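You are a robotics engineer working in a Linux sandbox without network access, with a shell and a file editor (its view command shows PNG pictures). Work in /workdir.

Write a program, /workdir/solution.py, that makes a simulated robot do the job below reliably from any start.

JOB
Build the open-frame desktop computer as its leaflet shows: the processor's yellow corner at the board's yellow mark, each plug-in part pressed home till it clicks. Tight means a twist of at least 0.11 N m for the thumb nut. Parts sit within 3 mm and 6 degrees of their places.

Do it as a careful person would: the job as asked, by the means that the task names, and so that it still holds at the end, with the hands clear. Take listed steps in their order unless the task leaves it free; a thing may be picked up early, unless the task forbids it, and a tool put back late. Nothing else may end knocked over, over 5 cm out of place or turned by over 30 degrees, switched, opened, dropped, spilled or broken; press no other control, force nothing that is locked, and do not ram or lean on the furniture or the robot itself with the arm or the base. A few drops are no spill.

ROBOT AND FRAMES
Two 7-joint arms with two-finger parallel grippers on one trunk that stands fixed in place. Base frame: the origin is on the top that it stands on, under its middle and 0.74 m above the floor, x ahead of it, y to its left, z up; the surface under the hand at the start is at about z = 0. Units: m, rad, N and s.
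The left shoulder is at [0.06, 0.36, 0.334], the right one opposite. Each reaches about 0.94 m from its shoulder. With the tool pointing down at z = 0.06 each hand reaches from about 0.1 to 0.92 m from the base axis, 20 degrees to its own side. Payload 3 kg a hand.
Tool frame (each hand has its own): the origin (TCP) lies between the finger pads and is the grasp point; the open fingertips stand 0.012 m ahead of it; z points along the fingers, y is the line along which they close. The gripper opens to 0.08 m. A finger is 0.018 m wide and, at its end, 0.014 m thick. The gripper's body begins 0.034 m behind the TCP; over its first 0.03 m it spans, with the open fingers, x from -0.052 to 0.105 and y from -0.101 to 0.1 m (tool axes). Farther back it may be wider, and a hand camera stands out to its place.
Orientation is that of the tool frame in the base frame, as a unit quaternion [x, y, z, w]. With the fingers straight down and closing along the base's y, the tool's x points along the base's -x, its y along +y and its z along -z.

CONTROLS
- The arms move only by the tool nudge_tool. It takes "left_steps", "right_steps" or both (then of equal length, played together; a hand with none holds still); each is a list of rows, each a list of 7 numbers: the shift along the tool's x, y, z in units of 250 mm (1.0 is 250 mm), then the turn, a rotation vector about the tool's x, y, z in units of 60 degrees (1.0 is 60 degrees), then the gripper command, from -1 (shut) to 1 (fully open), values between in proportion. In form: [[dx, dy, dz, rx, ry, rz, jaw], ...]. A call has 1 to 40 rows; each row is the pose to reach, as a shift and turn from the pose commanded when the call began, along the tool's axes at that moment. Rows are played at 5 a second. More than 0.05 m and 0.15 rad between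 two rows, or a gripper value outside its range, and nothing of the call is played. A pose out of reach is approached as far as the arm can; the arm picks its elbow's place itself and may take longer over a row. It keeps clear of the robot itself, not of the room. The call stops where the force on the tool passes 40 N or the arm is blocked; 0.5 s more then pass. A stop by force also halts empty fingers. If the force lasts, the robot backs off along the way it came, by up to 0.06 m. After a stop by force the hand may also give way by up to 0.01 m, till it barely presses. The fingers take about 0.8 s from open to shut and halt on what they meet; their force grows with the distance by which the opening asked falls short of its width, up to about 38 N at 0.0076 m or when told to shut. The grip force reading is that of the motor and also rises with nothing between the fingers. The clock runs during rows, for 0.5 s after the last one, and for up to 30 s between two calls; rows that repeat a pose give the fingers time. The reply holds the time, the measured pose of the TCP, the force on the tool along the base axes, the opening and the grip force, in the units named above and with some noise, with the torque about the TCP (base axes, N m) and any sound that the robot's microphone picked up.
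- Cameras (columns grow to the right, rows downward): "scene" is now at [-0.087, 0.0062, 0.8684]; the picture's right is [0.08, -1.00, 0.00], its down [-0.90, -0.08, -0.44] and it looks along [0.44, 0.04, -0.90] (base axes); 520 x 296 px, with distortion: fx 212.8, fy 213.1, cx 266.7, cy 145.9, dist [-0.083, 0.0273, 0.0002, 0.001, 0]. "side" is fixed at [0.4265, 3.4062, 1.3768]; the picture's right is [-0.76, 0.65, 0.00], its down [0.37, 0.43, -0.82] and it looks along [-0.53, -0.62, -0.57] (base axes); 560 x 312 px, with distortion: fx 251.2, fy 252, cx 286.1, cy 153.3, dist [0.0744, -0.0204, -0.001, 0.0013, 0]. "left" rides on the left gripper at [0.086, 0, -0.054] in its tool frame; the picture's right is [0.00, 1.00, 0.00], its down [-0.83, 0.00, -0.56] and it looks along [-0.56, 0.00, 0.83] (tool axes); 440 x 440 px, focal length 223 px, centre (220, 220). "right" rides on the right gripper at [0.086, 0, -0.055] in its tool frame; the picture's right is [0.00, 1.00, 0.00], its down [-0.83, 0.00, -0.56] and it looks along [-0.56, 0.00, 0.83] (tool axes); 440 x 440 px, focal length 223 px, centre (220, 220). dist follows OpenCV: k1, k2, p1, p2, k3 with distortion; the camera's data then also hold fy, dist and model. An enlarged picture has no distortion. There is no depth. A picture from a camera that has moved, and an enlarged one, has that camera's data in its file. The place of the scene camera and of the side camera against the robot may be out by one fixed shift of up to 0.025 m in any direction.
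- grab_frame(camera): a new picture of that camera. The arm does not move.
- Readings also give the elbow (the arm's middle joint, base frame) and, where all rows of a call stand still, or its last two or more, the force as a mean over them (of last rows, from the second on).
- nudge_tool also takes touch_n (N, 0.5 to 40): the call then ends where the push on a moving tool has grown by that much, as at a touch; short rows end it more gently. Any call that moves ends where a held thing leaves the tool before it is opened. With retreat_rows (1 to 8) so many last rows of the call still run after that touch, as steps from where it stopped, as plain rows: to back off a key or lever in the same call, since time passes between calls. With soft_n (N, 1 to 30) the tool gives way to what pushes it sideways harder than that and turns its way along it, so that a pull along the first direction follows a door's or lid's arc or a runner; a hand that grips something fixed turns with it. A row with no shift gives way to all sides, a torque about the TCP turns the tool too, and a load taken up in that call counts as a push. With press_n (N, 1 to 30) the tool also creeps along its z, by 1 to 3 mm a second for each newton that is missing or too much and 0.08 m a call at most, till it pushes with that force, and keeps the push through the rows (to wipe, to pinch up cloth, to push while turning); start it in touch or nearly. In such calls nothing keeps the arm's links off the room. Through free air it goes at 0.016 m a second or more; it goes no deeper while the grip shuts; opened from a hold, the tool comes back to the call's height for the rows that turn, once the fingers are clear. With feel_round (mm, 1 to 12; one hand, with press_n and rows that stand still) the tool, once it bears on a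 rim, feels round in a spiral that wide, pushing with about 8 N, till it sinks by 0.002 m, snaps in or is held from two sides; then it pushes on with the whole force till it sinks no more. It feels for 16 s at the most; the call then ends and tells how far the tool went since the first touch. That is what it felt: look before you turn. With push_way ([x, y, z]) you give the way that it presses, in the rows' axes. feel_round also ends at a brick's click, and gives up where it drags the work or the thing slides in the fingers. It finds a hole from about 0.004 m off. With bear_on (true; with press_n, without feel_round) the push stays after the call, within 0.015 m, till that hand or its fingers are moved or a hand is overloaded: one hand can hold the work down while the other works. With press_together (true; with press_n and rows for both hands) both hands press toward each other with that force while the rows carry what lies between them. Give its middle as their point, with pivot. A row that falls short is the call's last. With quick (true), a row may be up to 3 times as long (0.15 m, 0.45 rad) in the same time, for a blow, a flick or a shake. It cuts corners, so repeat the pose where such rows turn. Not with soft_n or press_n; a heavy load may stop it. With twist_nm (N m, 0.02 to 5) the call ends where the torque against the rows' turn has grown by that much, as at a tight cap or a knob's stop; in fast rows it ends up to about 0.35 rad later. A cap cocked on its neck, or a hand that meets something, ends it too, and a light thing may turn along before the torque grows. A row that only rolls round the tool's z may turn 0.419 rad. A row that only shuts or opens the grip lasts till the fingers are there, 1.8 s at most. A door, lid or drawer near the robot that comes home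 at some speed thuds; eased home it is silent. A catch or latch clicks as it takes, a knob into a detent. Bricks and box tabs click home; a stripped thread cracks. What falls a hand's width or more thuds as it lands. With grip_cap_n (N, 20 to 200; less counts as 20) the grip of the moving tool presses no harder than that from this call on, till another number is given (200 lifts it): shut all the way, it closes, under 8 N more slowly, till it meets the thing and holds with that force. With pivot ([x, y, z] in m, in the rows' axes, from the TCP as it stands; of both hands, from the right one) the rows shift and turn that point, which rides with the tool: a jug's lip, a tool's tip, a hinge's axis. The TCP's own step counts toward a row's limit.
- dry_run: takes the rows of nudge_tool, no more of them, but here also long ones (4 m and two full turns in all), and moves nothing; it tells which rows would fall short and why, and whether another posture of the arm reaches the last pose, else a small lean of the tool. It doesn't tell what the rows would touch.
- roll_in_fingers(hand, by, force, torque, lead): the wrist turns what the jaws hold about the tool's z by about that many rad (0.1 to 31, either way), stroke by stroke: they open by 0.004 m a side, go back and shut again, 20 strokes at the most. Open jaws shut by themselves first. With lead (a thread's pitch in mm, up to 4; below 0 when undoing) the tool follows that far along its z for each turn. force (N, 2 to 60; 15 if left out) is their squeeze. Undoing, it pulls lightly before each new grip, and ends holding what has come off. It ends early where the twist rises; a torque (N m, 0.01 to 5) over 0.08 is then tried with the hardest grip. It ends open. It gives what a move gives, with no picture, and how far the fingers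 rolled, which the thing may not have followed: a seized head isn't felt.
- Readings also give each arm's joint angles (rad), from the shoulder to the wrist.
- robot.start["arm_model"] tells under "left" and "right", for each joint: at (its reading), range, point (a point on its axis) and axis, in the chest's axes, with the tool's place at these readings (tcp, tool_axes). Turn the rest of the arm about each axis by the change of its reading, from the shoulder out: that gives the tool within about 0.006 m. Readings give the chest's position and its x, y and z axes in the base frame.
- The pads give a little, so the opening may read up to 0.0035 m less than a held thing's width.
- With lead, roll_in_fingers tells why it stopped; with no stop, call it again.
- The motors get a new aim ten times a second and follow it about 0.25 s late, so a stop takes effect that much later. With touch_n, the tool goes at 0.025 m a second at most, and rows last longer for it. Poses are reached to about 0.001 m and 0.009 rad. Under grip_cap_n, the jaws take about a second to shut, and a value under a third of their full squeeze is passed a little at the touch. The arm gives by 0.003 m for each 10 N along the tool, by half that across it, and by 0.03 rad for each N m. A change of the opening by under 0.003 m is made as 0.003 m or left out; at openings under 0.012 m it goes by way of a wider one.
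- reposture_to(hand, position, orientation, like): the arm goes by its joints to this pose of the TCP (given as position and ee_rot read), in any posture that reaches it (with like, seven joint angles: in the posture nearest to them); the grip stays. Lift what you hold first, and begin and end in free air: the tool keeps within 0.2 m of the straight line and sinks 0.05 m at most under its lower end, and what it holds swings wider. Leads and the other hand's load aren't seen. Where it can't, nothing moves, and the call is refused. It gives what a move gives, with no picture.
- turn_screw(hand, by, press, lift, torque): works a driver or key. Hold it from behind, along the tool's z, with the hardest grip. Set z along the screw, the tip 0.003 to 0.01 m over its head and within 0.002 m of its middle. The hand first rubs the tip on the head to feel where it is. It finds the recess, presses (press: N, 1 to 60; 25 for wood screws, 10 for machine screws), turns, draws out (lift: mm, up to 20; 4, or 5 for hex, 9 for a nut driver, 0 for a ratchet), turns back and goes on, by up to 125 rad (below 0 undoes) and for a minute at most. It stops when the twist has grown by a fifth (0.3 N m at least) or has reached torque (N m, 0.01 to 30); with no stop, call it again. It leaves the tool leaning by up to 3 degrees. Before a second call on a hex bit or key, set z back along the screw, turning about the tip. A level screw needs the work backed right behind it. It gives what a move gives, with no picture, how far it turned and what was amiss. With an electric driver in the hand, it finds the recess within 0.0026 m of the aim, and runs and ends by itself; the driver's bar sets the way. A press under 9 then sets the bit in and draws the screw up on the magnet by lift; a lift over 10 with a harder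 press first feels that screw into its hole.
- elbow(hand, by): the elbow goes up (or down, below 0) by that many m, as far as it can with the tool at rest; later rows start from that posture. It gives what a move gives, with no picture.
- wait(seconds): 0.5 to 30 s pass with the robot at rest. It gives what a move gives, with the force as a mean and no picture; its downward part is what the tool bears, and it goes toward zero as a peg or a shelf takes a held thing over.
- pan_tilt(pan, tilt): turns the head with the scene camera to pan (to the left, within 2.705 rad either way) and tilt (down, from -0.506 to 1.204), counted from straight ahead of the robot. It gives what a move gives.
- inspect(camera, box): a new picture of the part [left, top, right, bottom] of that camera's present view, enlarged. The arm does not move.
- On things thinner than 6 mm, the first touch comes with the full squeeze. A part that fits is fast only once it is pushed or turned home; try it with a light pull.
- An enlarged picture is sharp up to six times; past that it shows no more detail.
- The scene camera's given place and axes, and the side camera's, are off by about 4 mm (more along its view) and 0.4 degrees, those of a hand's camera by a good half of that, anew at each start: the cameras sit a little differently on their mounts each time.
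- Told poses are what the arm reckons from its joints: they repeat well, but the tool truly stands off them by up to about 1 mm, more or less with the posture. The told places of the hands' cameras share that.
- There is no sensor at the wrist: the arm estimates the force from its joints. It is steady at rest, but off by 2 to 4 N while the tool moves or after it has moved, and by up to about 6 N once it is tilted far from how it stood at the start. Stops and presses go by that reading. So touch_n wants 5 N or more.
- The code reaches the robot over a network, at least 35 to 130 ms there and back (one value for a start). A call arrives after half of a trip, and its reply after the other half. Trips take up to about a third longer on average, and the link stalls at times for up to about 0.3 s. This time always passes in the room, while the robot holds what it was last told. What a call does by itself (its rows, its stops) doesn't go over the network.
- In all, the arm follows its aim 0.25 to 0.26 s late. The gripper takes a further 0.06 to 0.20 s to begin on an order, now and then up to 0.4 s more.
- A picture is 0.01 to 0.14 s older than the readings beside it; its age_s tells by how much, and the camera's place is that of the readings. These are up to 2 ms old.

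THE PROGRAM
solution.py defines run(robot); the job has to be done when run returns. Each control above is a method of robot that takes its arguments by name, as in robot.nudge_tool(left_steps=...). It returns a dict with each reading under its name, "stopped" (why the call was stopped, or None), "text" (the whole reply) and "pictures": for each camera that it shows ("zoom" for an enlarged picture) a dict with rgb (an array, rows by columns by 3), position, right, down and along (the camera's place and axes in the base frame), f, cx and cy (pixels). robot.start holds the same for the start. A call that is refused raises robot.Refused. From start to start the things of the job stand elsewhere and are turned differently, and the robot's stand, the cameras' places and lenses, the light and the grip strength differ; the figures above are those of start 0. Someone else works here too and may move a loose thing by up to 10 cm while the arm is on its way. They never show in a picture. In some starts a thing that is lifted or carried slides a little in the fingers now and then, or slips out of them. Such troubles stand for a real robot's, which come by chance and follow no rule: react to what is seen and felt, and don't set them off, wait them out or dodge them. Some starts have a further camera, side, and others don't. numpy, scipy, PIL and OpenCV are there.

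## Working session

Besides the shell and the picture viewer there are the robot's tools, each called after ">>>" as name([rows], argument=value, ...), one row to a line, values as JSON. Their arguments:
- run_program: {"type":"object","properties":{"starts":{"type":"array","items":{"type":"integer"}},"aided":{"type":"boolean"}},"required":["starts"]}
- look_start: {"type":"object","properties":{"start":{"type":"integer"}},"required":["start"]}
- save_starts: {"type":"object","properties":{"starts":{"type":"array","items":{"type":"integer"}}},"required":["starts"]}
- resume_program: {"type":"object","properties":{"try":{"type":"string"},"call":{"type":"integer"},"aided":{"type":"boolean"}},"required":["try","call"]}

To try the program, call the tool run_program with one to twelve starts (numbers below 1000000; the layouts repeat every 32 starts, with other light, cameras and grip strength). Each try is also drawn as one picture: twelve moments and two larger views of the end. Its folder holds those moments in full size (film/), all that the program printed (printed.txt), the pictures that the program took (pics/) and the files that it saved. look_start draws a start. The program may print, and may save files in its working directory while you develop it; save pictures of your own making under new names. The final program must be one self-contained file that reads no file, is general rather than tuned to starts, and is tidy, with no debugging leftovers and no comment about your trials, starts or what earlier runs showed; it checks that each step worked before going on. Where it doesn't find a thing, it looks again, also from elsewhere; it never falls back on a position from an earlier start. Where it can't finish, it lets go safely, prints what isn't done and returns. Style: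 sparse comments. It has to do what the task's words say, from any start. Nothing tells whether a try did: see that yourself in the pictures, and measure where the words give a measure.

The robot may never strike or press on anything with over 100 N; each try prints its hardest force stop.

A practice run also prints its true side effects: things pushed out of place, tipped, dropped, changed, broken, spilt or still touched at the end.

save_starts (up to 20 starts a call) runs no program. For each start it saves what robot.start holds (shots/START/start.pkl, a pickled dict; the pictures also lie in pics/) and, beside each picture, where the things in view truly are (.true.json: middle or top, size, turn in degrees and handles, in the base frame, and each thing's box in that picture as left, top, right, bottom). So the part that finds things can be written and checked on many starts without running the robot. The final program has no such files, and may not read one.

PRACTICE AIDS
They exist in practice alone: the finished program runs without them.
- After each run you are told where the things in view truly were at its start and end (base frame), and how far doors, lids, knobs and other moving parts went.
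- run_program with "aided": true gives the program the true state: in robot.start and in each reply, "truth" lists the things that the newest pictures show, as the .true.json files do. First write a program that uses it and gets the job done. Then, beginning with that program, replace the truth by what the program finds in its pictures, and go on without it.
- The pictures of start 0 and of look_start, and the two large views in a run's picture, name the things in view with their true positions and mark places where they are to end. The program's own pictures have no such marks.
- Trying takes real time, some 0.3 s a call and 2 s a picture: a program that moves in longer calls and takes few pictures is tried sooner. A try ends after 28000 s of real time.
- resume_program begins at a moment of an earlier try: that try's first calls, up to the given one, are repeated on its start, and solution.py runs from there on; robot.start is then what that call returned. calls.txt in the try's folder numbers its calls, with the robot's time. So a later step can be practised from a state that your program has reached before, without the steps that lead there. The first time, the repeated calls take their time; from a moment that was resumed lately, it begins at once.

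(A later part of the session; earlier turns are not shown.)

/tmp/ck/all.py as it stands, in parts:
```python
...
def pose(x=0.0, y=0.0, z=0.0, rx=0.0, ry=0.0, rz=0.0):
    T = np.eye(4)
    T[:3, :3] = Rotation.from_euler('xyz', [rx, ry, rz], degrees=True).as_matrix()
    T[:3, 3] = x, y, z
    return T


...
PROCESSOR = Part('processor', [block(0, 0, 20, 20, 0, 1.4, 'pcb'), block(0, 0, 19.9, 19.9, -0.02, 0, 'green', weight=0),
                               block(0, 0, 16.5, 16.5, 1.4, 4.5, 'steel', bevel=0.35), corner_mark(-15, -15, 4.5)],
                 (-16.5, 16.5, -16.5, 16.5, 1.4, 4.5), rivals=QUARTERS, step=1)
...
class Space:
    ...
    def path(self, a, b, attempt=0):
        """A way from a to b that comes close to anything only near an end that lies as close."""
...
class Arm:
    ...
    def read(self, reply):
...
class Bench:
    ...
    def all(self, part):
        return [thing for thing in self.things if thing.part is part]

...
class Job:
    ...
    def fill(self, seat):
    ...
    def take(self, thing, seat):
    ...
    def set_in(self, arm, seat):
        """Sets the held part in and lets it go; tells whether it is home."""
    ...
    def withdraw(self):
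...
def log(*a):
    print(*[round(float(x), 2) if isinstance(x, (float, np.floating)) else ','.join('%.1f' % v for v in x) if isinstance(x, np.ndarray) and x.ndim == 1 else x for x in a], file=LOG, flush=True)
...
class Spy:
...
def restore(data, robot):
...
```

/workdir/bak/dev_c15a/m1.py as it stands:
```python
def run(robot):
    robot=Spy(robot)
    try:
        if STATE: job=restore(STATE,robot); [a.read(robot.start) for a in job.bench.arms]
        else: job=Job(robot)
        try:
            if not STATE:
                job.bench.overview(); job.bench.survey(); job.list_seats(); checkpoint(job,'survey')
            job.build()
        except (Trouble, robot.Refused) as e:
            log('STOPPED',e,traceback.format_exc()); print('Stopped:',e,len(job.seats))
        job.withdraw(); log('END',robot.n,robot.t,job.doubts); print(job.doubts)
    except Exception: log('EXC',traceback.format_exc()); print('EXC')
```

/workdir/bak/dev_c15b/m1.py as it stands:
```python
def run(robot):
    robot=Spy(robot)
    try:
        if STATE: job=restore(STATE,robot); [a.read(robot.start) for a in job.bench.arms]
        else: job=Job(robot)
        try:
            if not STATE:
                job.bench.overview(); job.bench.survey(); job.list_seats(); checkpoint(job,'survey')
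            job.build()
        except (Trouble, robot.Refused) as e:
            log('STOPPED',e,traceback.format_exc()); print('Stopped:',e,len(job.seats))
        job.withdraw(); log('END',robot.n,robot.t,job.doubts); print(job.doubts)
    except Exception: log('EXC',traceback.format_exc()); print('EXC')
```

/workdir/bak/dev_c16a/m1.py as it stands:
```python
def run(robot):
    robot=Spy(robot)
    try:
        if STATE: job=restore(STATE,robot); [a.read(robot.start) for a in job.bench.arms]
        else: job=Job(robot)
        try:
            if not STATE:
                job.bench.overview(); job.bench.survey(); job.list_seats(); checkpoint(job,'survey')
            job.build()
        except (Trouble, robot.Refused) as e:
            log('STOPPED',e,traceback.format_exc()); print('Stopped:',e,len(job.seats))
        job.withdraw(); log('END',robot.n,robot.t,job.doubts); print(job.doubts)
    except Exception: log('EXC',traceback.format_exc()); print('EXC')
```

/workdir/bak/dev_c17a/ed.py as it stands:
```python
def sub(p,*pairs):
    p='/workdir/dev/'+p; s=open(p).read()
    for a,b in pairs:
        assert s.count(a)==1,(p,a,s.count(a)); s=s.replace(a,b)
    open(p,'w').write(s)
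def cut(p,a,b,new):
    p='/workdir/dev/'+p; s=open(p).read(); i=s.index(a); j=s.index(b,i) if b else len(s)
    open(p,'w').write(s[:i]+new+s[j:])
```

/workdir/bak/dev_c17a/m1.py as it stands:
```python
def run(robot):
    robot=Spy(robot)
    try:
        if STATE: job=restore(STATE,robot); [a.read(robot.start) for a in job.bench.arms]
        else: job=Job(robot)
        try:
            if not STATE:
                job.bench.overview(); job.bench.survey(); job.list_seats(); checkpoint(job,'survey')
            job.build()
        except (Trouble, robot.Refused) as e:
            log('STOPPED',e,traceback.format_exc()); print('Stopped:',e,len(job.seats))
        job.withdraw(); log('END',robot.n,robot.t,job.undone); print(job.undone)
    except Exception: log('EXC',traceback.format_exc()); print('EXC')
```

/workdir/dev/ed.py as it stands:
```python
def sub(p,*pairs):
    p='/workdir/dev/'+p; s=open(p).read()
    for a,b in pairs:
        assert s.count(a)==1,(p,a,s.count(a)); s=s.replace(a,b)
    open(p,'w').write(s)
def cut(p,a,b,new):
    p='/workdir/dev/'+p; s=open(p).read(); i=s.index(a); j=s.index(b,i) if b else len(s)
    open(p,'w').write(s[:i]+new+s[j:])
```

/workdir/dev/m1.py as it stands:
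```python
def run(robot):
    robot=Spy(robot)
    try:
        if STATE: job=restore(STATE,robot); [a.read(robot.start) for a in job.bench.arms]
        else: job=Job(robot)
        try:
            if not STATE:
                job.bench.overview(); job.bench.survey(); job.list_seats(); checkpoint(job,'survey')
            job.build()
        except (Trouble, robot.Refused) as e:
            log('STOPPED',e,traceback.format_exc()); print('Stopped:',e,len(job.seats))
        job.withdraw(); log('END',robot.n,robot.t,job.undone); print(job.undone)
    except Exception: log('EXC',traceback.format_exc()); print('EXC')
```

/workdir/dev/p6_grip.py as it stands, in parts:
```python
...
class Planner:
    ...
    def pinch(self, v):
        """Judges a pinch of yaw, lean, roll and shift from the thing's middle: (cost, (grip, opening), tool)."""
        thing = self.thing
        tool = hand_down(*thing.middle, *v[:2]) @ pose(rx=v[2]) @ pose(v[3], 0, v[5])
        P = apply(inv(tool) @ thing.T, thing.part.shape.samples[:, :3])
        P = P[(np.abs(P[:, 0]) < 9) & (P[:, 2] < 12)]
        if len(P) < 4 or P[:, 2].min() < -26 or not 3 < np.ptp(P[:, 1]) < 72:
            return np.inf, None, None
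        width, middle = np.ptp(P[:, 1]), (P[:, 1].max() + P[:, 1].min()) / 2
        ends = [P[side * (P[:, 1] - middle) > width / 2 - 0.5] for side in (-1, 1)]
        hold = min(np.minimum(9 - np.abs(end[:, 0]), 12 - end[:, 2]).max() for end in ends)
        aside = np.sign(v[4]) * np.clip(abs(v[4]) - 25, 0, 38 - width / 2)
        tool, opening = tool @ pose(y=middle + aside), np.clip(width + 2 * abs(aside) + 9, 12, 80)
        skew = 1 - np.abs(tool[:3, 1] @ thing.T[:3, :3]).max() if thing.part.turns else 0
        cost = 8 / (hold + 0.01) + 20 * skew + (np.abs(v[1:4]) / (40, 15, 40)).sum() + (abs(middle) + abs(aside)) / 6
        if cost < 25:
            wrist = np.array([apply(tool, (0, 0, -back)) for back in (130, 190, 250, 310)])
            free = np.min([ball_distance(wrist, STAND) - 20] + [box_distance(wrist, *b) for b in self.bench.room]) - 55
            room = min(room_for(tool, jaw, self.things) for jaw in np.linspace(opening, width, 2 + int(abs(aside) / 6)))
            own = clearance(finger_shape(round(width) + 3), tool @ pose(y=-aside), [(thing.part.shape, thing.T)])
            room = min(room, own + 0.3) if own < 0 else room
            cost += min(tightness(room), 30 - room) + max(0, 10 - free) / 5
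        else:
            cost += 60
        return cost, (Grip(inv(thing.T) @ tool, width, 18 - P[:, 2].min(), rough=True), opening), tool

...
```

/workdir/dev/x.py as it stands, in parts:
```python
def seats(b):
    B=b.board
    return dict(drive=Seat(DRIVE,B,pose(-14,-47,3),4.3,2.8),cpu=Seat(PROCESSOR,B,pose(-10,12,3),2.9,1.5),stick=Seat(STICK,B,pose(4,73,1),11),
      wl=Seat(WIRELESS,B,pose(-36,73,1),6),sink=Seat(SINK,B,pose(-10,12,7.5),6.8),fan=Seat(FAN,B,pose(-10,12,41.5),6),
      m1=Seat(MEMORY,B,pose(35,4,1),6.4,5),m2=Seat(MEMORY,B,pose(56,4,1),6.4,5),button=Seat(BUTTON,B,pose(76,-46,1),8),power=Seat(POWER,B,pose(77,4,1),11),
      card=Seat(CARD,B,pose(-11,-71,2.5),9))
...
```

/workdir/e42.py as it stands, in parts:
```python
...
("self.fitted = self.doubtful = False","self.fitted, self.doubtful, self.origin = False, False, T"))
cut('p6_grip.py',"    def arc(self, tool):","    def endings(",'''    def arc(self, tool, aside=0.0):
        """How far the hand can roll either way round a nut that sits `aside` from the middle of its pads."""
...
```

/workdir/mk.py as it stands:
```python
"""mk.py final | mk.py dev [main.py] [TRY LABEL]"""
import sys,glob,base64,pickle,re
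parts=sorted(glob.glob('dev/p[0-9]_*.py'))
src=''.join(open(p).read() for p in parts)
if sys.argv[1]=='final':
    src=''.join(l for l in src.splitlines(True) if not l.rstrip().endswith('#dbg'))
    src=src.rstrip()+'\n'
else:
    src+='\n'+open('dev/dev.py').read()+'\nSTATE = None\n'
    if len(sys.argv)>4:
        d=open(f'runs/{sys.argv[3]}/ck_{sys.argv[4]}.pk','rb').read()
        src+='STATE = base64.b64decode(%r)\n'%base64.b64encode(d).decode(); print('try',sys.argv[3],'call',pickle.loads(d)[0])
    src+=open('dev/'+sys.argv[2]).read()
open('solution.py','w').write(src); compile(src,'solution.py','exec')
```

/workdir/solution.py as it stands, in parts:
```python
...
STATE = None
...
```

```bash
cd /workdir; cat > e.py <<'E'
import sys; sys.path.insert(0,'dev')
from ed import *
sub('p6_grip.py',
("""            room = min(room, own + 0.3) if own < 0 else room
""","""            room = min(room, own) if own < 0.3 else room
"""))
E
python3 e.py; sed 's/            job.build()/            job.seats=job.seats[:1]; job.build()/' dev/m1.py > dev/m13.py; python3 mk.py dev m13.py 046_start66 10; grep -c REFUSED runs/046_start66/full.txt; grep -E '^(95[0-9]) ' runs/046_start66/calls.txt | cut -c1-80
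```

```text
try 046_start66 call 958
4
950 1891.7 s nudge_tool
951 1893.6 s nudge_tool
952 1894.7 s nudge_tool
953 1895.7 s nudge_tool
954 1896.8 s nudge_tool
955 1897.8 s nudge_tool
956 1898.9 s nudge_tool
957 1900.5 s nudge_tool
958 1901.4 s reposture_to
959 1903.8 s nudge_tool
```

>>> resume_program(try="046_start66", call=958)

```text
start 66: the program ran to its end; ended at 2028 s after 84 calls; force stops 0; side effects: none; picture: runs/047_start66/film.png
truly, at the start (base frame, m): open computer frame middle [0.271, -0.052, 0.019], turned 86.0 degrees; main board middle [0.34, 0.173, 0.036], turned -92.0 degrees; brass spacer middle [0.477, 0.009, 0.007], turned -150.0 degrees; processor middle [0.484, 0.128, 0.002], turned 162.0 degrees; thumb nut middle [0.412, -0.15, 0.005], turned 2.0 degrees; thumb nut middle [0.546, 0.248, 0.005], turned -82.0 degrees; memory module middle [0.41, -0.272, 0.026], turned -95.0 degrees; memory module middle [0.407, -0.31, 0.026], turned -95.0 degrees; graphics card middle [0.288, -0.475, 0.017], turned 29.0 degrees; wireless card middle [0.432, -0.448, 0.025], turned -95.0 degrees; boot stick middle [0.384, -0.444, 0.03], turned -95.0 degrees; power module middle [0.427, -0.357, 0.029], turned -95.0 degrees; power button module middle [0.138, -0.234, 0.008], turned 141.0 degrees; drive module middle [0.533, -0.275, 0.007], turned -107.0 degrees; heat sink middle [0.497, -0.149, 0.02], turned 111.0 degrees; cooling fan middle [0.638, -0.376, 0.007], turned 110.0 degrees
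truly, at the end (base frame, m): open computer frame middle [0.27, -0.052, 0.019], turned 86.0 degrees; main board middle [0.27, -0.052, 0.042], turned 85.0 degrees; brass spacer middle [0.34, -0.134, 0.019], turned -162.0 degrees; processor middle [0.258, -0.061, 0.034], turned 86.0 degrees; thumb nut middle [0.188, -0.122, 0.034], turned 59.0 degrees; thumb nut middle [0.352, 0.017, 0.034], turned -54.0 degrees; thumb nut middle [0.34, -0.134, 0.034], turned -80.0 degrees; thumb nut middle [0.2, 0.029, 0.034], turned 160.0 degrees; memory module middle [0.41, -0.272, 0.026], turned -95.0 degrees; memory module middle [0.407, -0.31, 0.026], turned -95.0 degrees; graphics card middle [0.288, -0.475, 0.017], turned 29.0 degrees; wireless card middle [0.432, -0.448, 0.025], turned -95.0 degrees; boot stick middle [0.384, -0.444, 0.03], turned -95.0 degrees; power module middle [0.427, -0.357, 0.029], turned -95.0 degrees; power button module middle [0.138, -0.234, 0.008], turned 141.0 degrees; drive module middle [0.316, -0.07, 0.038], turned 85.0 degrees
The processor slipped out of the fingers; looking for it.
[]
```

```bash
cd /workdir; grep -v -E '^(    option|pinches|meetings|push |  rivals|#.*TOUCH)' runs/047_start66/log.txt | cut -c1-150; python3 mk.py dev m1.py
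```

```text
plan processor 9.38 left grip 0.0,0.0,13.7,180.0,0.0,90.0 depth 2.8 open 49.0 486.0,129.3,13.7,-180.0,0.0,-108.1 None
locate processor 0.78 0.31 484.6,127.6,0.5,-0.0,-0.0,162.1 moved -1.4,-1.7,0.5,0.0,0.0,0.2
locate processor 0.79 0.35 484.6,127.6,0.5,0.0,0.1,162.1 moved -0.0,0.0,0.0,-0.0,-0.1,0.0
room 2.96
width 32.0 for 33.0 N 35.0 -0.2,0.3,-0.1
regard processor 0.79 0.1,-0.0,0.1,-0.1 0.79 0.0,-0.0,0.1,-0.1 
#979 reposture_to {} z 107.8 F 0.0,0.6,0.0 Mz 0.06 w 0.0 stopped (left hand): the held thing left the tool; the commanded pose is now the measured one
LOST processor 352.9,-44.2,94.0,-0.5,0.6,96.7
leads processor 11.2,411.3,-25.7,2.3,0.0 8.9,412.7,-25.2,2.3,0.0 7.3,411.5,-25.1,2.3,0.0 6.7,423.9,-46.2,20.0,90.0 6.5,422.9,-47.3,20.0,90.0 6.5,422.7
FOUND processor 1.07 411.2,-25.3,0.4,0.0,-0.0,-19.4 411.2,-25.3,2.6
plan processor 12.99 right grip 12.3,0.0,13.7,180.0,0.0,180.0 depth 2.8 open 49.0 422.8,-29.4,14.1,180.0,0.0,160.6 None
locate processor 0.87 0.4 410.1,-25.3,0.2,0.0,0.0,-19.2 moved -1.1,0.0,-0.1,0.0,-0.0,0.2
locate processor 0.72 0.37 410.2,-25.2,0.4,0.1,-0.0,-19.3 moved 0.0,0.1,0.2,-0.0,-0.0,-0.0
room 2.86
width 32.0 for 33.0 N 35.3 0.1,-0.3,-0.0
regard processor 0.83 0.0,-0.0,0.1,-0.0 0.83 0.0,-0.0,0.1,-0.0 
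base 0.53 -0.1,-1.8,0.1 269.7,-51.6,28.8,85.4
regard processor 0.85 -0.0,-0.0,0.0,0.0 0.85 -0.0,-0.0,0.0,0.0 
base 0.52 0.1,0.1,0.1 269.7,-51.5,28.8,85.5
regard processor 0.81 0.0,-0.0,-0.0,-0.0 0.8 0.0,-0.0,-0.0,-0.0 
rise 0.0 depth 2.5
lowered 0 0 0.3,-0.1,1.0 1.4
base 0.48 -0.3,0.1,-0.9 269.5,-51.4,27.9,85.5
locate processor 0.84 0.46 256.9,-59.9,32.0,0.1,-0.1,85.6 moved 0.2,0.5,1.1,0.2,0.1,0.1
sits 0.5,-0.1,1.1,0.1,-0.2,0.1
== checkpoint 0 call 1040 t 2023.1 real 72
END 1042 2028.3 []
```

```bash
cd /workdir; cat > dev/m14.py <<'E'
def run(robot):
    robot=Spy(robot)
    try:
        job=restore(STATE,robot); [a.read(robot.start) for a in job.bench.arms]
        seat=job.seats[0]; thing=job.bench.all(PROCESSOR)[0]
        arm=job.take(thing,seat)
        thing.local=thing.local@pose(rz=90)
        log('RESULT',job.set_in(arm,seat))
        job.withdraw(); log('END',robot.n,robot.t,job.undone)
    except Exception: log('EXC',traceback.format_exc()); print('EXC')
E
python3 mk.py dev m14.py 047_start66 0 >/dev/null; python3 mk.py dev m14.py 046_start70 10;  grep -B1 -A1 -E '^1007 ' runs/046_start70/calls.txt; grep 'checkpoint 10' runs/046_start70/log.txt
```

```text
try 046_start70 call 1009
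1006 1859.8 s wait
1007 1859.9 s inspect
1008 1865.0 s nudge_tool
== checkpoint 10 call 1009 t 1845.2 real 1439
```

```bash
cd /workdir; cat > dev/m14.py <<'E'
def run(robot):
    robot=Spy(robot)
    try:
        job=restore(STATE,robot); [a.read(robot.start) for a in job.bench.arms]
        take=job.take
        def bad(thing,seat):
            arm=take(thing,seat); thing.local=thing.local@pose(rz=90); return arm
        job.take=bad
        job.fill(job.seats[0])
        job.withdraw(); log('END',robot.n,robot.t,job.undone)
    except Exception: log('EXC',traceback.format_exc()); print('EXC')
E
python3 mk.py dev m14.py 046_start66 10
```

```text
try 046_start66 call 958
```

>>> resume_program(try="046_start66", call=958)

```text
start 66: the program ran to its end; ended at 2041 s after 96 calls; force stops 0; side effects: none; picture: runs/048_start66/film.png
truly, at the start (base frame, m): open computer frame middle [0.271, -0.052, 0.019], turned 86.0 degrees; main board middle [0.34, 0.173, 0.036], turned -92.0 degrees; brass spacer middle [0.477, 0.009, 0.007], turned -150.0 degrees; processor middle [0.484, 0.128, 0.002], turned 162.0 degrees; thumb nut middle [0.412, -0.15, 0.005], turned 2.0 degrees; thumb nut middle [0.546, 0.248, 0.005], turned -82.0 degrees; memory module middle [0.41, -0.272, 0.026], turned -95.0 degrees; memory module middle [0.407, -0.31, 0.026], turned -95.0 degrees; graphics card middle [0.288, -0.475, 0.017], turned 29.0 degrees; wireless card middle [0.432, -0.448, 0.025], turned -95.0 degrees; boot stick middle [0.384, -0.444, 0.03], turned -95.0 degrees; power module middle [0.427, -0.357, 0.029], turned -95.0 degrees; power button module middle [0.138, -0.234, 0.008], turned 141.0 degrees; drive module middle [0.533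, -0.275, 0.007], turned -107.0 degrees; heat sink middle [0.497, -0.149, 0.02], turned 111.0 degrees; cooling fan middle [0.638, -0.376, 0.007], turned 110.0 degrees
truly, at the end (base frame, m): open computer frame middle [0.27, -0.052, 0.019], turned 86.0 degrees; main board middle [0.27, -0.052, 0.042], turned 85.0 degrees; processor middle [0.258, -0.061, 0.034], turned 85.0 degrees; thumb nut middle [0.188, -0.122, 0.034], turned 59.0 degrees; thumb nut middle [0.352, 0.017, 0.034], turned -54.0 degrees; thumb nut middle [0.34, -0.134, 0.034], turned -80.0 degrees; thumb nut middle [0.2, 0.029, 0.034], turned 160.0 degrees; memory module middle [0.41, -0.272, 0.026], turned -95.0 degrees; memory module middle [0.407, -0.31, 0.026], turned -95.0 degrees; graphics card middle [0.288, -0.475, 0.017], turned 29.0 degrees; wireless card middle [0.432, -0.448, 0.025], turned -95.0 degrees; boot stick middle [0.384, -0.444, 0.03], turned -95.0 degrees; power module middle [0.427, -0.357, 0.029], turned -95.0 degrees; power button module middle [0.138, -0.234, 0.008], turned 141.0 degrees; drive module middle [0.316, -0.07, 0.038], turned 85.0 degrees; heat sink middle [0.497, -0.149, 0.02], turned 111.0 degrees
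The processor slipped out of the fingers; looking for it.
```

```bash
cd /workdir; grep -v -E '^(    option|pinches|meetings|push |  rivals|#.*TOUCH|leads)' runs/048_start66/log.txt | cut -c1-150 | tail -22; python3 mk.py dev m1.py
```

```text
LOST processor 461.1,12.9,86.5,2.6,4.9,-165.2
FOUND processor 1.16 458.7,5.3,0.6,-0.0,-0.0,102.2 458.7,5.3,2.8
plan processor 9.23 left grip 0.0,0.0,13.7,180.0,0.0,90.0 depth 2.8 open 49.0 458.7,5.3,14.3,180.0,0.0,-167.8 None
locate processor 0.84 0.47 458.0,5.6,0.5,0.1,0.0,102.0 moved -0.7,0.3,-0.1,-0.0,0.1,-0.1
locate processor 0.64 0.42 458.1,5.6,0.2,0.1,0.1,102.1 moved 0.1,0.0,-0.2,-0.1,0.0,0.1
room 2.65
width 32.0 for 33.0 N 34.7 -0.0,-0.6,-0.6
regard processor 0.78 -0.4,-0.0,-0.5,-0.2 0.78 -0.2,-0.0,-0.6,-0.2 
base 0.49 -0.1,-2.8,0.4 269.6,-52.5,29.0,85.5
regard processor 0.58 0.1,0.0,0.0,0.1 0.58 0.0,0.0,0.1,0.1 
base 0.4 -0.1,-0.1,-0.4 269.6,-52.6,28.6,85.6
regard processor 0.74 -0.1,0.0,-0.1,-0.1 0.74 -0.0,0.0,-0.1,-0.1 
base 0.49 1.2,-0.1,-0.5 270.8,-52.7,28.1,85.5
regard processor 0.73 0.2,0.0,-0.1,-0.2 0.73 0.2,0.0,-0.1,-0.2 
base 0.47 -0.1,0.1,-0.0 270.7,-52.6,28.1,85.5
regard processor 0.73 -0.1,-0.0,0.1,-0.1 0.73 -0.1,-0.0,0.1,-0.1 
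rise 3.2 depth 2.5
lowered 0 0 -0.3,-0.1,2.8 0.8
base 0.4 0.2,0.2,0.3 271.0,-52.4,28.4,85.4
locate processor 0.78 0.36 258.2,-61.2,31.9,0.0,0.1,85.2 moved -0.1,0.3,0.5,-0.0,-0.0,-0.2
sits 0.3,0.1,0.5,-0.0,0.0,-0.2
END 1054 2041.0 []
```

>>> run_program(starts=[98,108,111,102,96,100,104,110])

```text
start 98: the program ran to its end; ended at 2590 s after 1541 calls; force stops 0; side effects: none; picture: runs/049_start98/film.png
truly, at the start (base frame, m): open computer frame middle [0.271, -0.052, 0.019], turned 86.0 degrees; main board middle [0.34, 0.173, 0.036], turned -92.0 degrees; brass spacer middle [0.41, 0.055, 0.007], turned -166.0 degrees; brass spacer middle [0.477, 0.009, 0.007], turned -150.0 degrees; processor middle [0.484, 0.128, 0.002], turned 162.0 degrees; thumb nut middle [0.412, -0.15, 0.005], turned 2.0 degrees; thumb nut middle [0.546, 0.248, 0.005], turned -82.0 degrees; memory module middle [0.41, -0.272, 0.026], turned -95.0 degrees; memory module middle [0.407, -0.31, 0.026], turned -95.0 degrees; graphics card middle [0.288, -0.475, 0.017], turned 29.0 degrees; wireless card middle [0.432, -0.448, 0.025], turned -95.0 degrees; boot stick middle [0.384, -0.444, 0.03], turned -95.0 degrees; power module middle [0.427, -0.357, 0.029], turned -95.0 degrees; power button module middle [0.138, -0.234, 0.008], turned 141.0 degrees; drive module middle [0.533, -0.275, 0.007], turned -107.0 degrees; heat sink middle [0.497, -0.149, 0.02], turned 111.0 degrees
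truly, at the end (base frame, m): open computer frame middle [0.27, -0.051, 0.019], turned 85.0 degrees; main board middle [0.271, -0.052, 0.042], turned 85.0 degrees; brass spacer middle [0.188, -0.12, 0.019], turned 129.0 degrees; brass spacer middle [0.353, 0.017, 0.019], turned 30.0 degrees; brass spacer middle [0.339, -0.133, 0.019], turned -160.0 degrees; processor middle [0.258, -0.06, 0.034], turned 85.0 degrees; thumb nut middle [0.188, -0.12, 0.034], turned 174.0 degrees; thumb nut middle [0.353, 0.018, 0.034], turned -75.0 degrees; thumb nut middle [0.339, -0.133, 0.034], turned -99.0 degrees; thumb nut middle [0.201, 0.031, 0.034], turned 146.0 degrees; memory module middle [0.27, -0.015, 0.048], turned 85.0 degrees; memory module middle [0.272, 0.005, 0.048], turned 85.0 degrees; graphics card middle [0.349, -0.053, 0.067], turned 85.0 degrees; wireless card middle [0.196, -0.081, 0.047], turned 84.0 degrees; boot stick middle [0.198, -0.041, 0.053], turned -95.0 degrees; power module middle [0.273, 0.026, 0.052], turned -94.0 degrees
The spacer slipped out of the fingers; looking for it.
[]

start 108: the program ran to its end; ended at 3213 s after 1759 calls; force stops 0; side effects: none; picture: runs/049_start108/film.png
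truly, at the start (base frame, m): open computer frame middle [0.226, -0.012, 0.019], turned -89.0 degrees; main board middle [0.25, 0.226, 0.036], turned -91.0 degrees; processor middle [0.41, -0.017, 0.016], turned 5.0 degrees; thumb nut middle [0.457, 0.198, 0.005], turned 149.0 degrees; memory module middle [0.29, -0.186, 0.026], turned -90.0 degrees; memory module middle [0.29, -0.224, 0.026], turned -90.0 degrees; graphics card middle [0.287, -0.47, 0.01], turned 0.0 degrees; boot stick middle [0.281, -0.359, 0.03], turned -90.0 degrees; power module middle [0.315, -0.269, 0.029], turned -90.0 degrees; power button module middle [0.005, -0.236, 0.008], turned -126.0 degrees; drive module middle [0.499, -0.291, 0.007], turned -150.0 degrees; heat sink middle [0.459, 0.341, 0.02], turned -121.0 degrees; cooling fan middle [0.399, -0.111, 0.007], turned -99.0 degrees; computer leaflet middle [0.583, -0.01, 0.133], turned -90.0 degrees; processor block middle [0.422, 0.0, 0.007], turned -54.0 degrees; card holder middle [0.255, -0.274, 0.01], turned -90.0 degrees
truly, at the end (base frame, m): open computer frame middle [0.224, -0.009, 0.019], turned -88.0 degrees; main board middle [0.224, -0.009, 0.042], turned -89.0 degrees; processor middle [0.236, 0.002, 0.034], turned -89.0 degrees; thumb nut middle [0.151, -0.087, 0.034], turned 0.0 degrees; thumb nut middle [0.303, -0.082, 0.034], turned 109.0 degrees; thumb nut middle [0.298, 0.07, 0.034], turned -42.0 degrees; memory module middle [0.229, -0.044, 0.048], turned -89.0 degrees; memory module middle [0.23, -0.065, 0.048], turned -89.0 degrees; graphics card middle [0.146, -0.016, 0.067], turned -89.0 degrees; wireless card middle [0.295, 0.029, 0.047], turned -88.0 degrees; boot stick middle [0.297, -0.011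, 0.053], turned -89.0 degrees; power module middle [0.23, -0.086, 0.052], turned -88.0 degrees; power button module middle [0.18, -0.086, 0.044], turned -89.0 degrees; drive module middle [0.177, 0.004, 0.038], turned 91.0 degrees; heat sink middle [0.236, 0.002, 0.056], turned -89.0 degrees; cooling fan middle [0.236, 0.002, 0.077], turned -89.0 degrees
[]

start 111: the program ran to its end; ended at 3285 s after 1896 calls; force stops 0; side effects: none; picture: runs/049_start111/film.png
truly, at the start (base frame, m): open computer frame middle [0.309, 0.036, 0.019], turned 174.0 degrees; main board middle [0.336, 0.275, 0.036], turned -88.0 degrees; processor middle [0.531, 0.186, 0.002], turned -32.0 degrees; memory module middle [0.363, -0.176, 0.026], turned -92.0 degrees; memory module middle [0.362, -0.214, 0.026], turned -92.0 degrees; graphics card middle [0.154, -0.216, 0.014], turned -45.0 degrees; wireless card middle [0.395, -0.35, 0.025], turned -92.0 degrees; boot stick middle [0.346, -0.348, 0.03], turned -92.0 degrees; power module middle [0.385, -0.26, 0.029], turned -92.0 degrees; power button module middle [0.107, -0.071, 0.008], turned -162.0 degrees; drive module middle [0.544, -0.341, 0.007], turned -112.0 degrees; heat sink middle [0.51, -0.023, 0.02], turned -100.0 degrees; cooling fan middle [0.526, -0.187, 0.007], turned -23.0 degrees; computer leaflet middle [0.685, 0.053, 0.133], turned -90.0 degrees; processor block middle [0.531, 0.12, 0.007], turned -90.0 degrees; card holder middle [0.325, -0.262, 0.01], turned -92.0 degrees
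truly, at the end (base frame, m): open computer frame middle [0.309, 0.039, 0.019], turned 172.0 degrees; main board middle [0.309, 0.04, 0.042], turned 172.0 degrees; processor middle [0.317, 0.026, 0.034], turned 172.0 degrees; thumb nut middle [0.244, 0.124, 0.034], turned -120.0 degrees; thumb nut middle [0.224, -0.026, 0.034], turned -111.0 degrees; thumb nut middle [0.375, -0.047, 0.034], turned 75.0 degrees; memory module middle [0.273, 0.04, 0.048], turned 172.0 degrees; memory module middle [0.252, 0.043, 0.048], turned 172.0 degrees; graphics card middle [0.315, 0.118, 0.067], turned 172.0 degrees; wireless card middle [0.335, -0.036, 0.047], turned 172.0 degrees; boot stick middle [0.296, -0.032, 0.053], turned -8.0 degrees; power module middle [0.232, 0.046, 0.052], turned 172.0 degrees; power button module middle [0.24, 0.096, 0.043], turned 172.0 degrees; drive module middle [0.33, 0.084, 0.038], turned 172.0 degrees; heat sink middle [0.318, 0.026, 0.056], turned -8.0 degrees; cooling fan middle [0.318, 0.026, 0.077], turned -8.0 degrees
The memory module slipped out of the fingers; looking for it.
[]

start 102: the program ran to its end; ended at 2475 s after 1469 calls; force stops 0; side effects: none; picture: runs/049_start102/film.png
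truly, at the start (base frame, m): open computer frame middle [0.362, -0.045, 0.019], turned -89.0 degrees; main board middle [0.363, 0.181, 0.036], turned -92.0 degrees; brass spacer middle [0.544, 0.207, 0.007], turned 5.0 degrees; brass spacer middle [0.538, -0.005, 0.007], turned -55.0 degrees; brass spacer middle [0.479, 0.183, 0.007], turned 23.0 degrees; brass spacer middle [0.502, 0.381, 0.007], turned -28.0 degrees; processor middle [0.517, 0.105, 0.01], turned 31.0 degrees; thumb nut middle [0.519, 0.329, 0.005], turned 89.0 degrees; memory module middle [0.363, -0.215, 0.026], turned -83.0 degrees; memory module middle [0.368, -0.253, 0.026], turned -83.0 degrees; graphics card middle [0.192, -0.032, 0.01], turned 96.0 degrees; wireless card middle [0.423, -0.382, 0.025], turned -83.0 degrees; boot stick middle [0.375, -0.388, 0.03], turned -83.0 degrees; power module middle [0.399, -0.294, 0.029], turned -83.0 degrees; power button module middle [0.378, -0.163, 0.008], turned 88.0 degrees; drive module middle [0.452, -0.492, 0.007], turned -63.0 degrees
truly, at the end (base frame, m): open computer frame middle [0.362, -0.045, 0.019], turned -89.0 degrees; main board middle [0.363, -0.046, 0.042], turned -89.0 degrees; brass spacer middle [0.288, -0.123, 0.019], turned 7.0 degrees; brass spacer middle [0.437, 0.032, 0.019], turned -33.0 degrees; brass spacer middle [0.284, 0.029, 0.019], turned 13.0 degrees; brass spacer middle [0.44, -0.12, 0.019], turned -37.0 degrees; processor middle [0.374, -0.036, 0.034], turned -89.0 degrees; thumb nut middle [0.44, -0.12, 0.034], turned -13.0 degrees; thumb nut middle [0.288, -0.123, 0.034], turned -98.0 degrees; thumb nut middle [0.436, 0.032, 0.034], turned 132.0 degrees; memory module middle [0.367, -0.082, 0.048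], turned -89.0 degrees; memory module middle [0.368, -0.103, 0.048], turned -89.0 degrees; graphics card middle [0.284, -0.053, 0.067], turned -89.0 degrees; wireless card middle [0.434, -0.008, 0.047], turned -89.0 degrees; boot stick middle [0.436, -0.048, 0.053], turned -89.0 degrees; power module middle [0.368, -0.123, 0.052], turned 91.0 degrees
[]

start 96: the program ran to its end; ended at 2459 s after 1526 calls; force stops 0; side effects: none; picture: runs/049_start96/film.png
truly, at the start (base frame, m): open computer frame middle [0.363, 0.08, 0.019], turned -91.0 degrees; main board middle [0.346, 0.33, 0.036], turned -92.0 degrees; brass spacer middle [0.515, 0.217, 0.007], turned 65.0 degrees; brass spacer middle [0.544, 0.466, 0.007], turned 140.0 degrees; processor middle [0.53, 0.299, 0.002], turned 92.0 degrees; thumb nut middle [0.395, 0.43, 0.005], turned 117.0 degrees; thumb nut middle [0.587, 0.47, 0.005], turned 130.0 degrees; memory module middle [0.396, -0.092, 0.026], turned -90.0 degrees; memory module middle [0.396, -0.13, 0.026], turned -90.0 degrees; graphics card middle [0.158, -0.147, 0.01], turned 89.0 degrees; wireless card middle [0.434, -0.265, 0.025], turned -90.0 degrees; power module middle [0.421, -0.175, 0.029], turned -90.0 degrees; drive module middle [0.516, -0.189, 0.007], turned -74.0 degrees; heat sink middle [0.541, 0.085, 0.02], turned -90.0 degrees; cooling fan middle [0.534, -0.063, 0.007], turned -91.0 degrees; computer leaflet middle [0.683, 0.09, 0.133], turned -90.0 degrees
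truly, at the end (base frame, m): open computer frame middle [0.361, 0.08, 0.019], turned -91.0 degrees; main board middle [0.36, 0.079, 0.042], turned -91.0 degrees; brass spacer middle [0.439, 0.153, 0.019], turned 84.0 degrees; brass spacer middle [0.435, 0.002, 0.019], turned 139.0 degrees; processor middle [0.373, 0.089, 0.034], turned -92.0 degrees; thumb nut middle [0.283, 0.005, 0.034], turned -73.0 degrees; thumb nut middle [0.438, 0.154, 0.034], turned -96.0 degrees; thumb nut middle [0.435, 0.002, 0.034], turned 3.0 degrees; memory module middle [0.364, 0.043, 0.048], turned -91.0 degrees; memory module middle [0.363, 0.022, 0.048], turned -91.0 degrees; graphics card middle [0.282, 0.076, 0.067], turned -91.0 degrees; wireless card middle [0.433, 0.113, 0.047], turned -91.0 degrees; boot stick middle [0.433, 0.073, 0.053], turned -91.0 degrees; power module middle [0.363, 0.002, 0.052], turned -92.0 degrees; power button module middle [0.313, 0.004, 0.043], turned 89.0 degrees; drive module middle [0.314, 0.094, 0.038], turned 89.0 degrees
[]

start 100: the program ran to its end; ended at 2988 s after 1721 calls; force stops 0; side effects: none; picture: runs/049_start100/film.png
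truly, at the start (base frame, m): open computer frame middle [0.349, -0.046, 0.019], turned -90.0 degrees; main board middle [0.353, 0.181, 0.036], turned -83.0 degrees; brass spacer middle [0.454, 0.143, 0.007], turned -75.0 degrees; brass spacer middle [0.438, 0.301, 0.007], turned 45.0 degrees; brass spacer middle [0.592, 0.194, 0.007], turned -47.0 degrees; processor middle [0.511, 0.113, 0.002], turned -170.0 degrees; thumb nut middle [0.554, 0.197, 0.005], turned -60.0 degrees; thumb nut middle [0.429, 0.34, 0.005], turned -118.0 degrees; memory module middle [0.365, -0.221, 0.026], turned -91.0 degrees; memory module middle [0.364, -0.259, 0.026], turned -91.0 degrees; graphics card middle [0.302, -0.528, 0.01], turned -166.0 degrees; boot stick middle [0.352, -0.394, 0.03], turned -91.0 degrees; power module middle [0.388, -0.305, 0.029], turned -91.0 degrees; power button module middle [0.233, -0.382, 0.016], turned -35.0 degrees; drive module middle [0.531, -0.343, 0.007], turned -100.0 degrees; heat sink middle [0.504, -0.061, 0.02], turned -179.0 degrees
truly, at the end (base frame, m): open computer frame middle [0.347, -0.042, 0.019], turned -90.0 degrees; main board middle [0.347, -0.042, 0.042], turned -90.0 degrees; brass spacer middle [0.271, 0.034, 0.019], turned -125.0 degrees; brass spacer middle [0.425, -0.117, 0.019], turned -23.0 degrees; brass spacer middle [0.423, 0.034, 0.019], turned -75.0 degrees; processor middle [0.359, -0.032, 0.034], turned -90.0 degrees; thumb nut middle [0.423, 0.035, 0.034], turned 53.0 degrees; thumb nut middle [0.424, -0.117, 0.034], turned 145.0 degrees; thumb nut middle [0.272, -0.118, 0.034], turned 123.0 degrees; memory module middle [0.351, -0.078, 0.048], turned -90.0 degrees; memory module middle [0.351,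 -0.099, 0.048], turned -90.0 degrees; graphics card middle [0.268, -0.047, 0.067], turned -90.0 degrees; wireless card middle [0.419, -0.005, 0.047], turned -90.0 degrees; boot stick middle [0.42, -0.045, 0.053], turned -90.0 degrees; power module middle [0.351, -0.119, 0.053], turned -90.0 degrees; power button module middle [0.301, -0.118, 0.043], turned 90.0 degrees
[]

start 104: the program ran to its end; ended at 2503 s after 1460 calls; force stops 0; side effects: none; picture: runs/049_start104/film.png
truly, at the start (base frame, m): open computer frame middle [0.295, -0.054, 0.019], turned 176.0 degrees; main board middle [0.333, 0.187, 0.036], turned -92.0 degrees; brass spacer middle [0.474, 0.256, 0.007], turned -89.0 degrees; processor middle [0.485, 0.135, 0.002], turned -139.0 degrees; thumb nut middle [0.482, 0.013, 0.005], turned 90.0 degrees; thumb nut middle [0.553, 0.165, 0.005], turned 1.0 degrees; memory module middle [0.359, -0.235, 0.026], turned -89.0 degrees; memory module middle [0.36, -0.273, 0.026], turned -89.0 degrees; graphics card middle [0.267, -0.484, 0.01], turned 3.0 degrees; wireless card middle [0.4, -0.407, 0.025], turned -89.0 degrees; power module middle [0.385, -0.318, 0.029], turned -89.0 degrees; power button module middle [0.538, -0.427, 0.008], turned -62.0 degrees; drive module middle [0.593, -0.336, 0.007], turned 18.0 degrees; heat sink middle [0.489, -0.073, 0.02], turned -72.0 degrees; cooling fan middle [0.537, -0.232, 0.007], turned -81.0 degrees; processor block middle [0.531, 0.02, 0.007], turned -90.0 degrees
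truly, at the end (base frame, m): open computer frame middle [0.295, -0.055, 0.019], turned 175.0 degrees; main board middle [0.295, -0.055, 0.042], turned 175.0 degrees; brass spacer middle [0.365, -0.138, 0.019], turned -94.0 degrees; processor middle [0.304, -0.068, 0.034], turned 174.0 degrees; thumb nut middle [0.364, -0.138, 0.034], turned -96.0 degrees; thumb nut middle [0.378, 0.013, 0.034], turned 83.0 degrees; thumb nut middle [0.227, 0.027, 0.034], turned 94.0 degrees; thumb nut middle [0.213, -0.124, 0.034], turned 46.0 degrees; memory module middle [0.259, -0.056, 0.048], turned 175.0 degrees; memory module middle [0.24, -0.055, 0.04], turned 175.0 degrees; graphics card middle [0.267, -0.484, 0.01], turned 3.0 degrees; wireless card middle [0.324, -0.13, 0.047], turned 175.0 degrees; boot stick middle [0.284, -0.127, 0.054], turned -5.0 degrees; power module middle [0.385, -0.317, 0.029], turned -89.0 degrees; power button module middle [0.538, -0.427, 0.008], turned -62.0 degrees; drive module middle [0.313, -0.009, 0.038], turned 175.0 degrees
Stopped: no grip on the memory module 4
[]

start 110: the program ran to its end; ended at 2851 s after 1730 calls; force stops 0; side effects: none; picture: runs/049_start110/film.png
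truly, at the start (base frame, m): open computer frame middle [0.353, 0.032, 0.019], turned -89.0 degrees; main board middle [0.324, 0.317, 0.036], turned -100.0 degrees; brass spacer middle [0.451, 0.327, 0.007], turned -130.0 degrees; brass spacer middle [0.369, 0.182, 0.007], turned -13.0 degrees; brass spacer middle [0.487, 0.09, 0.007], turned -18.0 degrees; processor middle [0.507, 0.186, 0.01], turned 79.0 degrees; thumb nut middle [0.391, 0.463, 0.005], turned 15.0 degrees; thumb nut middle [0.501, 0.268, 0.005], turned -143.0 degrees; thumb nut middle [0.519, 0.333, 0.005], turned -120.0 degrees; memory module middle [0.428, -0.138, 0.026], turned -93.0 degrees; memory module middle [0.425, -0.176, 0.026], turned -93.0 degrees; graphics card middle [0.242, -0.26, 0.014], turned -94.0 degrees; wireless card middle [0.456, -0.313, 0.025], turned -93.0 degrees; boot stick middle [0.408, -0.31, 0.03], turned -93.0 degrees; power module middle [0.448, -0.222, 0.029], turned -93.0 degrees; power button module middle [0.158, 0.117, 0.008], turned 72.0 degrees
truly, at the end (base frame, m): open computer frame middle [0.351, 0.033, 0.019], turned -89.0 degrees; main board middle [0.35, 0.033, 0.042], turned -89.0 degrees; brass spacer middle [0.277, -0.045, 0.019], turned -139.0 degrees; brass spacer middle [0.273, 0.108, 0.019], turned -45.0 degrees; brass spacer middle [0.426, 0.111, 0.019], turned -18.0 degrees; processor middle [0.362, 0.043, 0.034], turned -89.0 degrees; thumb nut middle [0.429, -0.041, 0.034], turned -96.0 degrees; thumb nut middle [0.425, 0.111, 0.034], turned -17.0 degrees; thumb nut middle [0.277, -0.044, 0.034], turned -135.0 degrees; memory module middle [0.355, -0.003, 0.048], turned -89.0 degrees; memory module middle [0.356, -0.024,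 0.048], turned -89.0 degrees; graphics card middle [0.272, 0.026, 0.067], turned -89.0 degrees; wireless card middle [0.421, 0.07, 0.047], turned -89.0 degrees; boot stick middle [0.423, 0.03, 0.053], turned -89.0 degrees; power module middle [0.356, -0.045, 0.052], turned -89.0 degrees; power button module middle [0.306, -0.045, 0.043], turned -89.0 degrees
The thumb nut slipped out of the fingers; looking for it.
The processor slipped out of the fingers; looking for it.
[]
```

```bash
cd /workdir; python3 ev.py 049; grep -n '== checkpoint' runs/049_start104/log.txt
```

```text
049_start100 heat sink:pLp. button:hh. card:hghghgpgpDLh.
049_start102 processor:pp. button:pDLh.
049_start104 spacer:pLpgpgpDLp. boot stick:p.aa memory:p.pLTLTLT STOPPED
049_start108 spacer:pgDgLp. spacer:RpDLp. main board:p.aaaaaaaaB. button:ppMpDLh. card:hBBBBDLh.
049_start110 nut:pSLp. processor:ppDLpLSp. button:hh. card:pgpDLh.
049_start111 spacer:p.aaaaa main board:pB.aaaaaaaaB.aaaaaaaaB.aaaaaaaaB.a nut:p.a boot stick:p.aa memory:pSLh.a button:ppDLh. card:pDLhMhMhh.
049_start96 
049_start98 spacer:pSLp. spacer:ppDLp. button:ppDLh. card:hgh.
24:== checkpoint survey call 112 t 133.3 real 150
39:== checkpoint 19 call 149 t 184.2 real 181
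54:== checkpoint 18 call 187 t 228.9 real 202
136:== checkpoint 17 call 350 t 476.7 real 404
151:== checkpoint 16 call 390 t 526.0 real 430
168:== checkpoint 15 call 427 t 577.9 real 466
220:== checkpoint 14 call 618 t 998.8 real 744
273:== checkpoint 13 call 789 t 1337.6 real 964
318:== checkpoint 12 call 930 t 1623.5 real 1143
363:== checkpoint 11 call 1049 t 1871.9 real 1296
388:== checkpoint 10 call 1105 t 1948.6 real 1346
404:== checkpoint 9 call 1147 t 1997.9 real 1380
443:== checkpoint 8 call 1211 t 2074.2 real 1438
460:== checkpoint 7 call 1246 t 2118.4 real 1473
481:== checkpoint 6 call 1283 t 2166.1 real 1516
504:== checkpoint 5 call 1322 t 2211.6 real 1558
530:== checkpoint 4 call 1370 t 2274.9 real 1609
```

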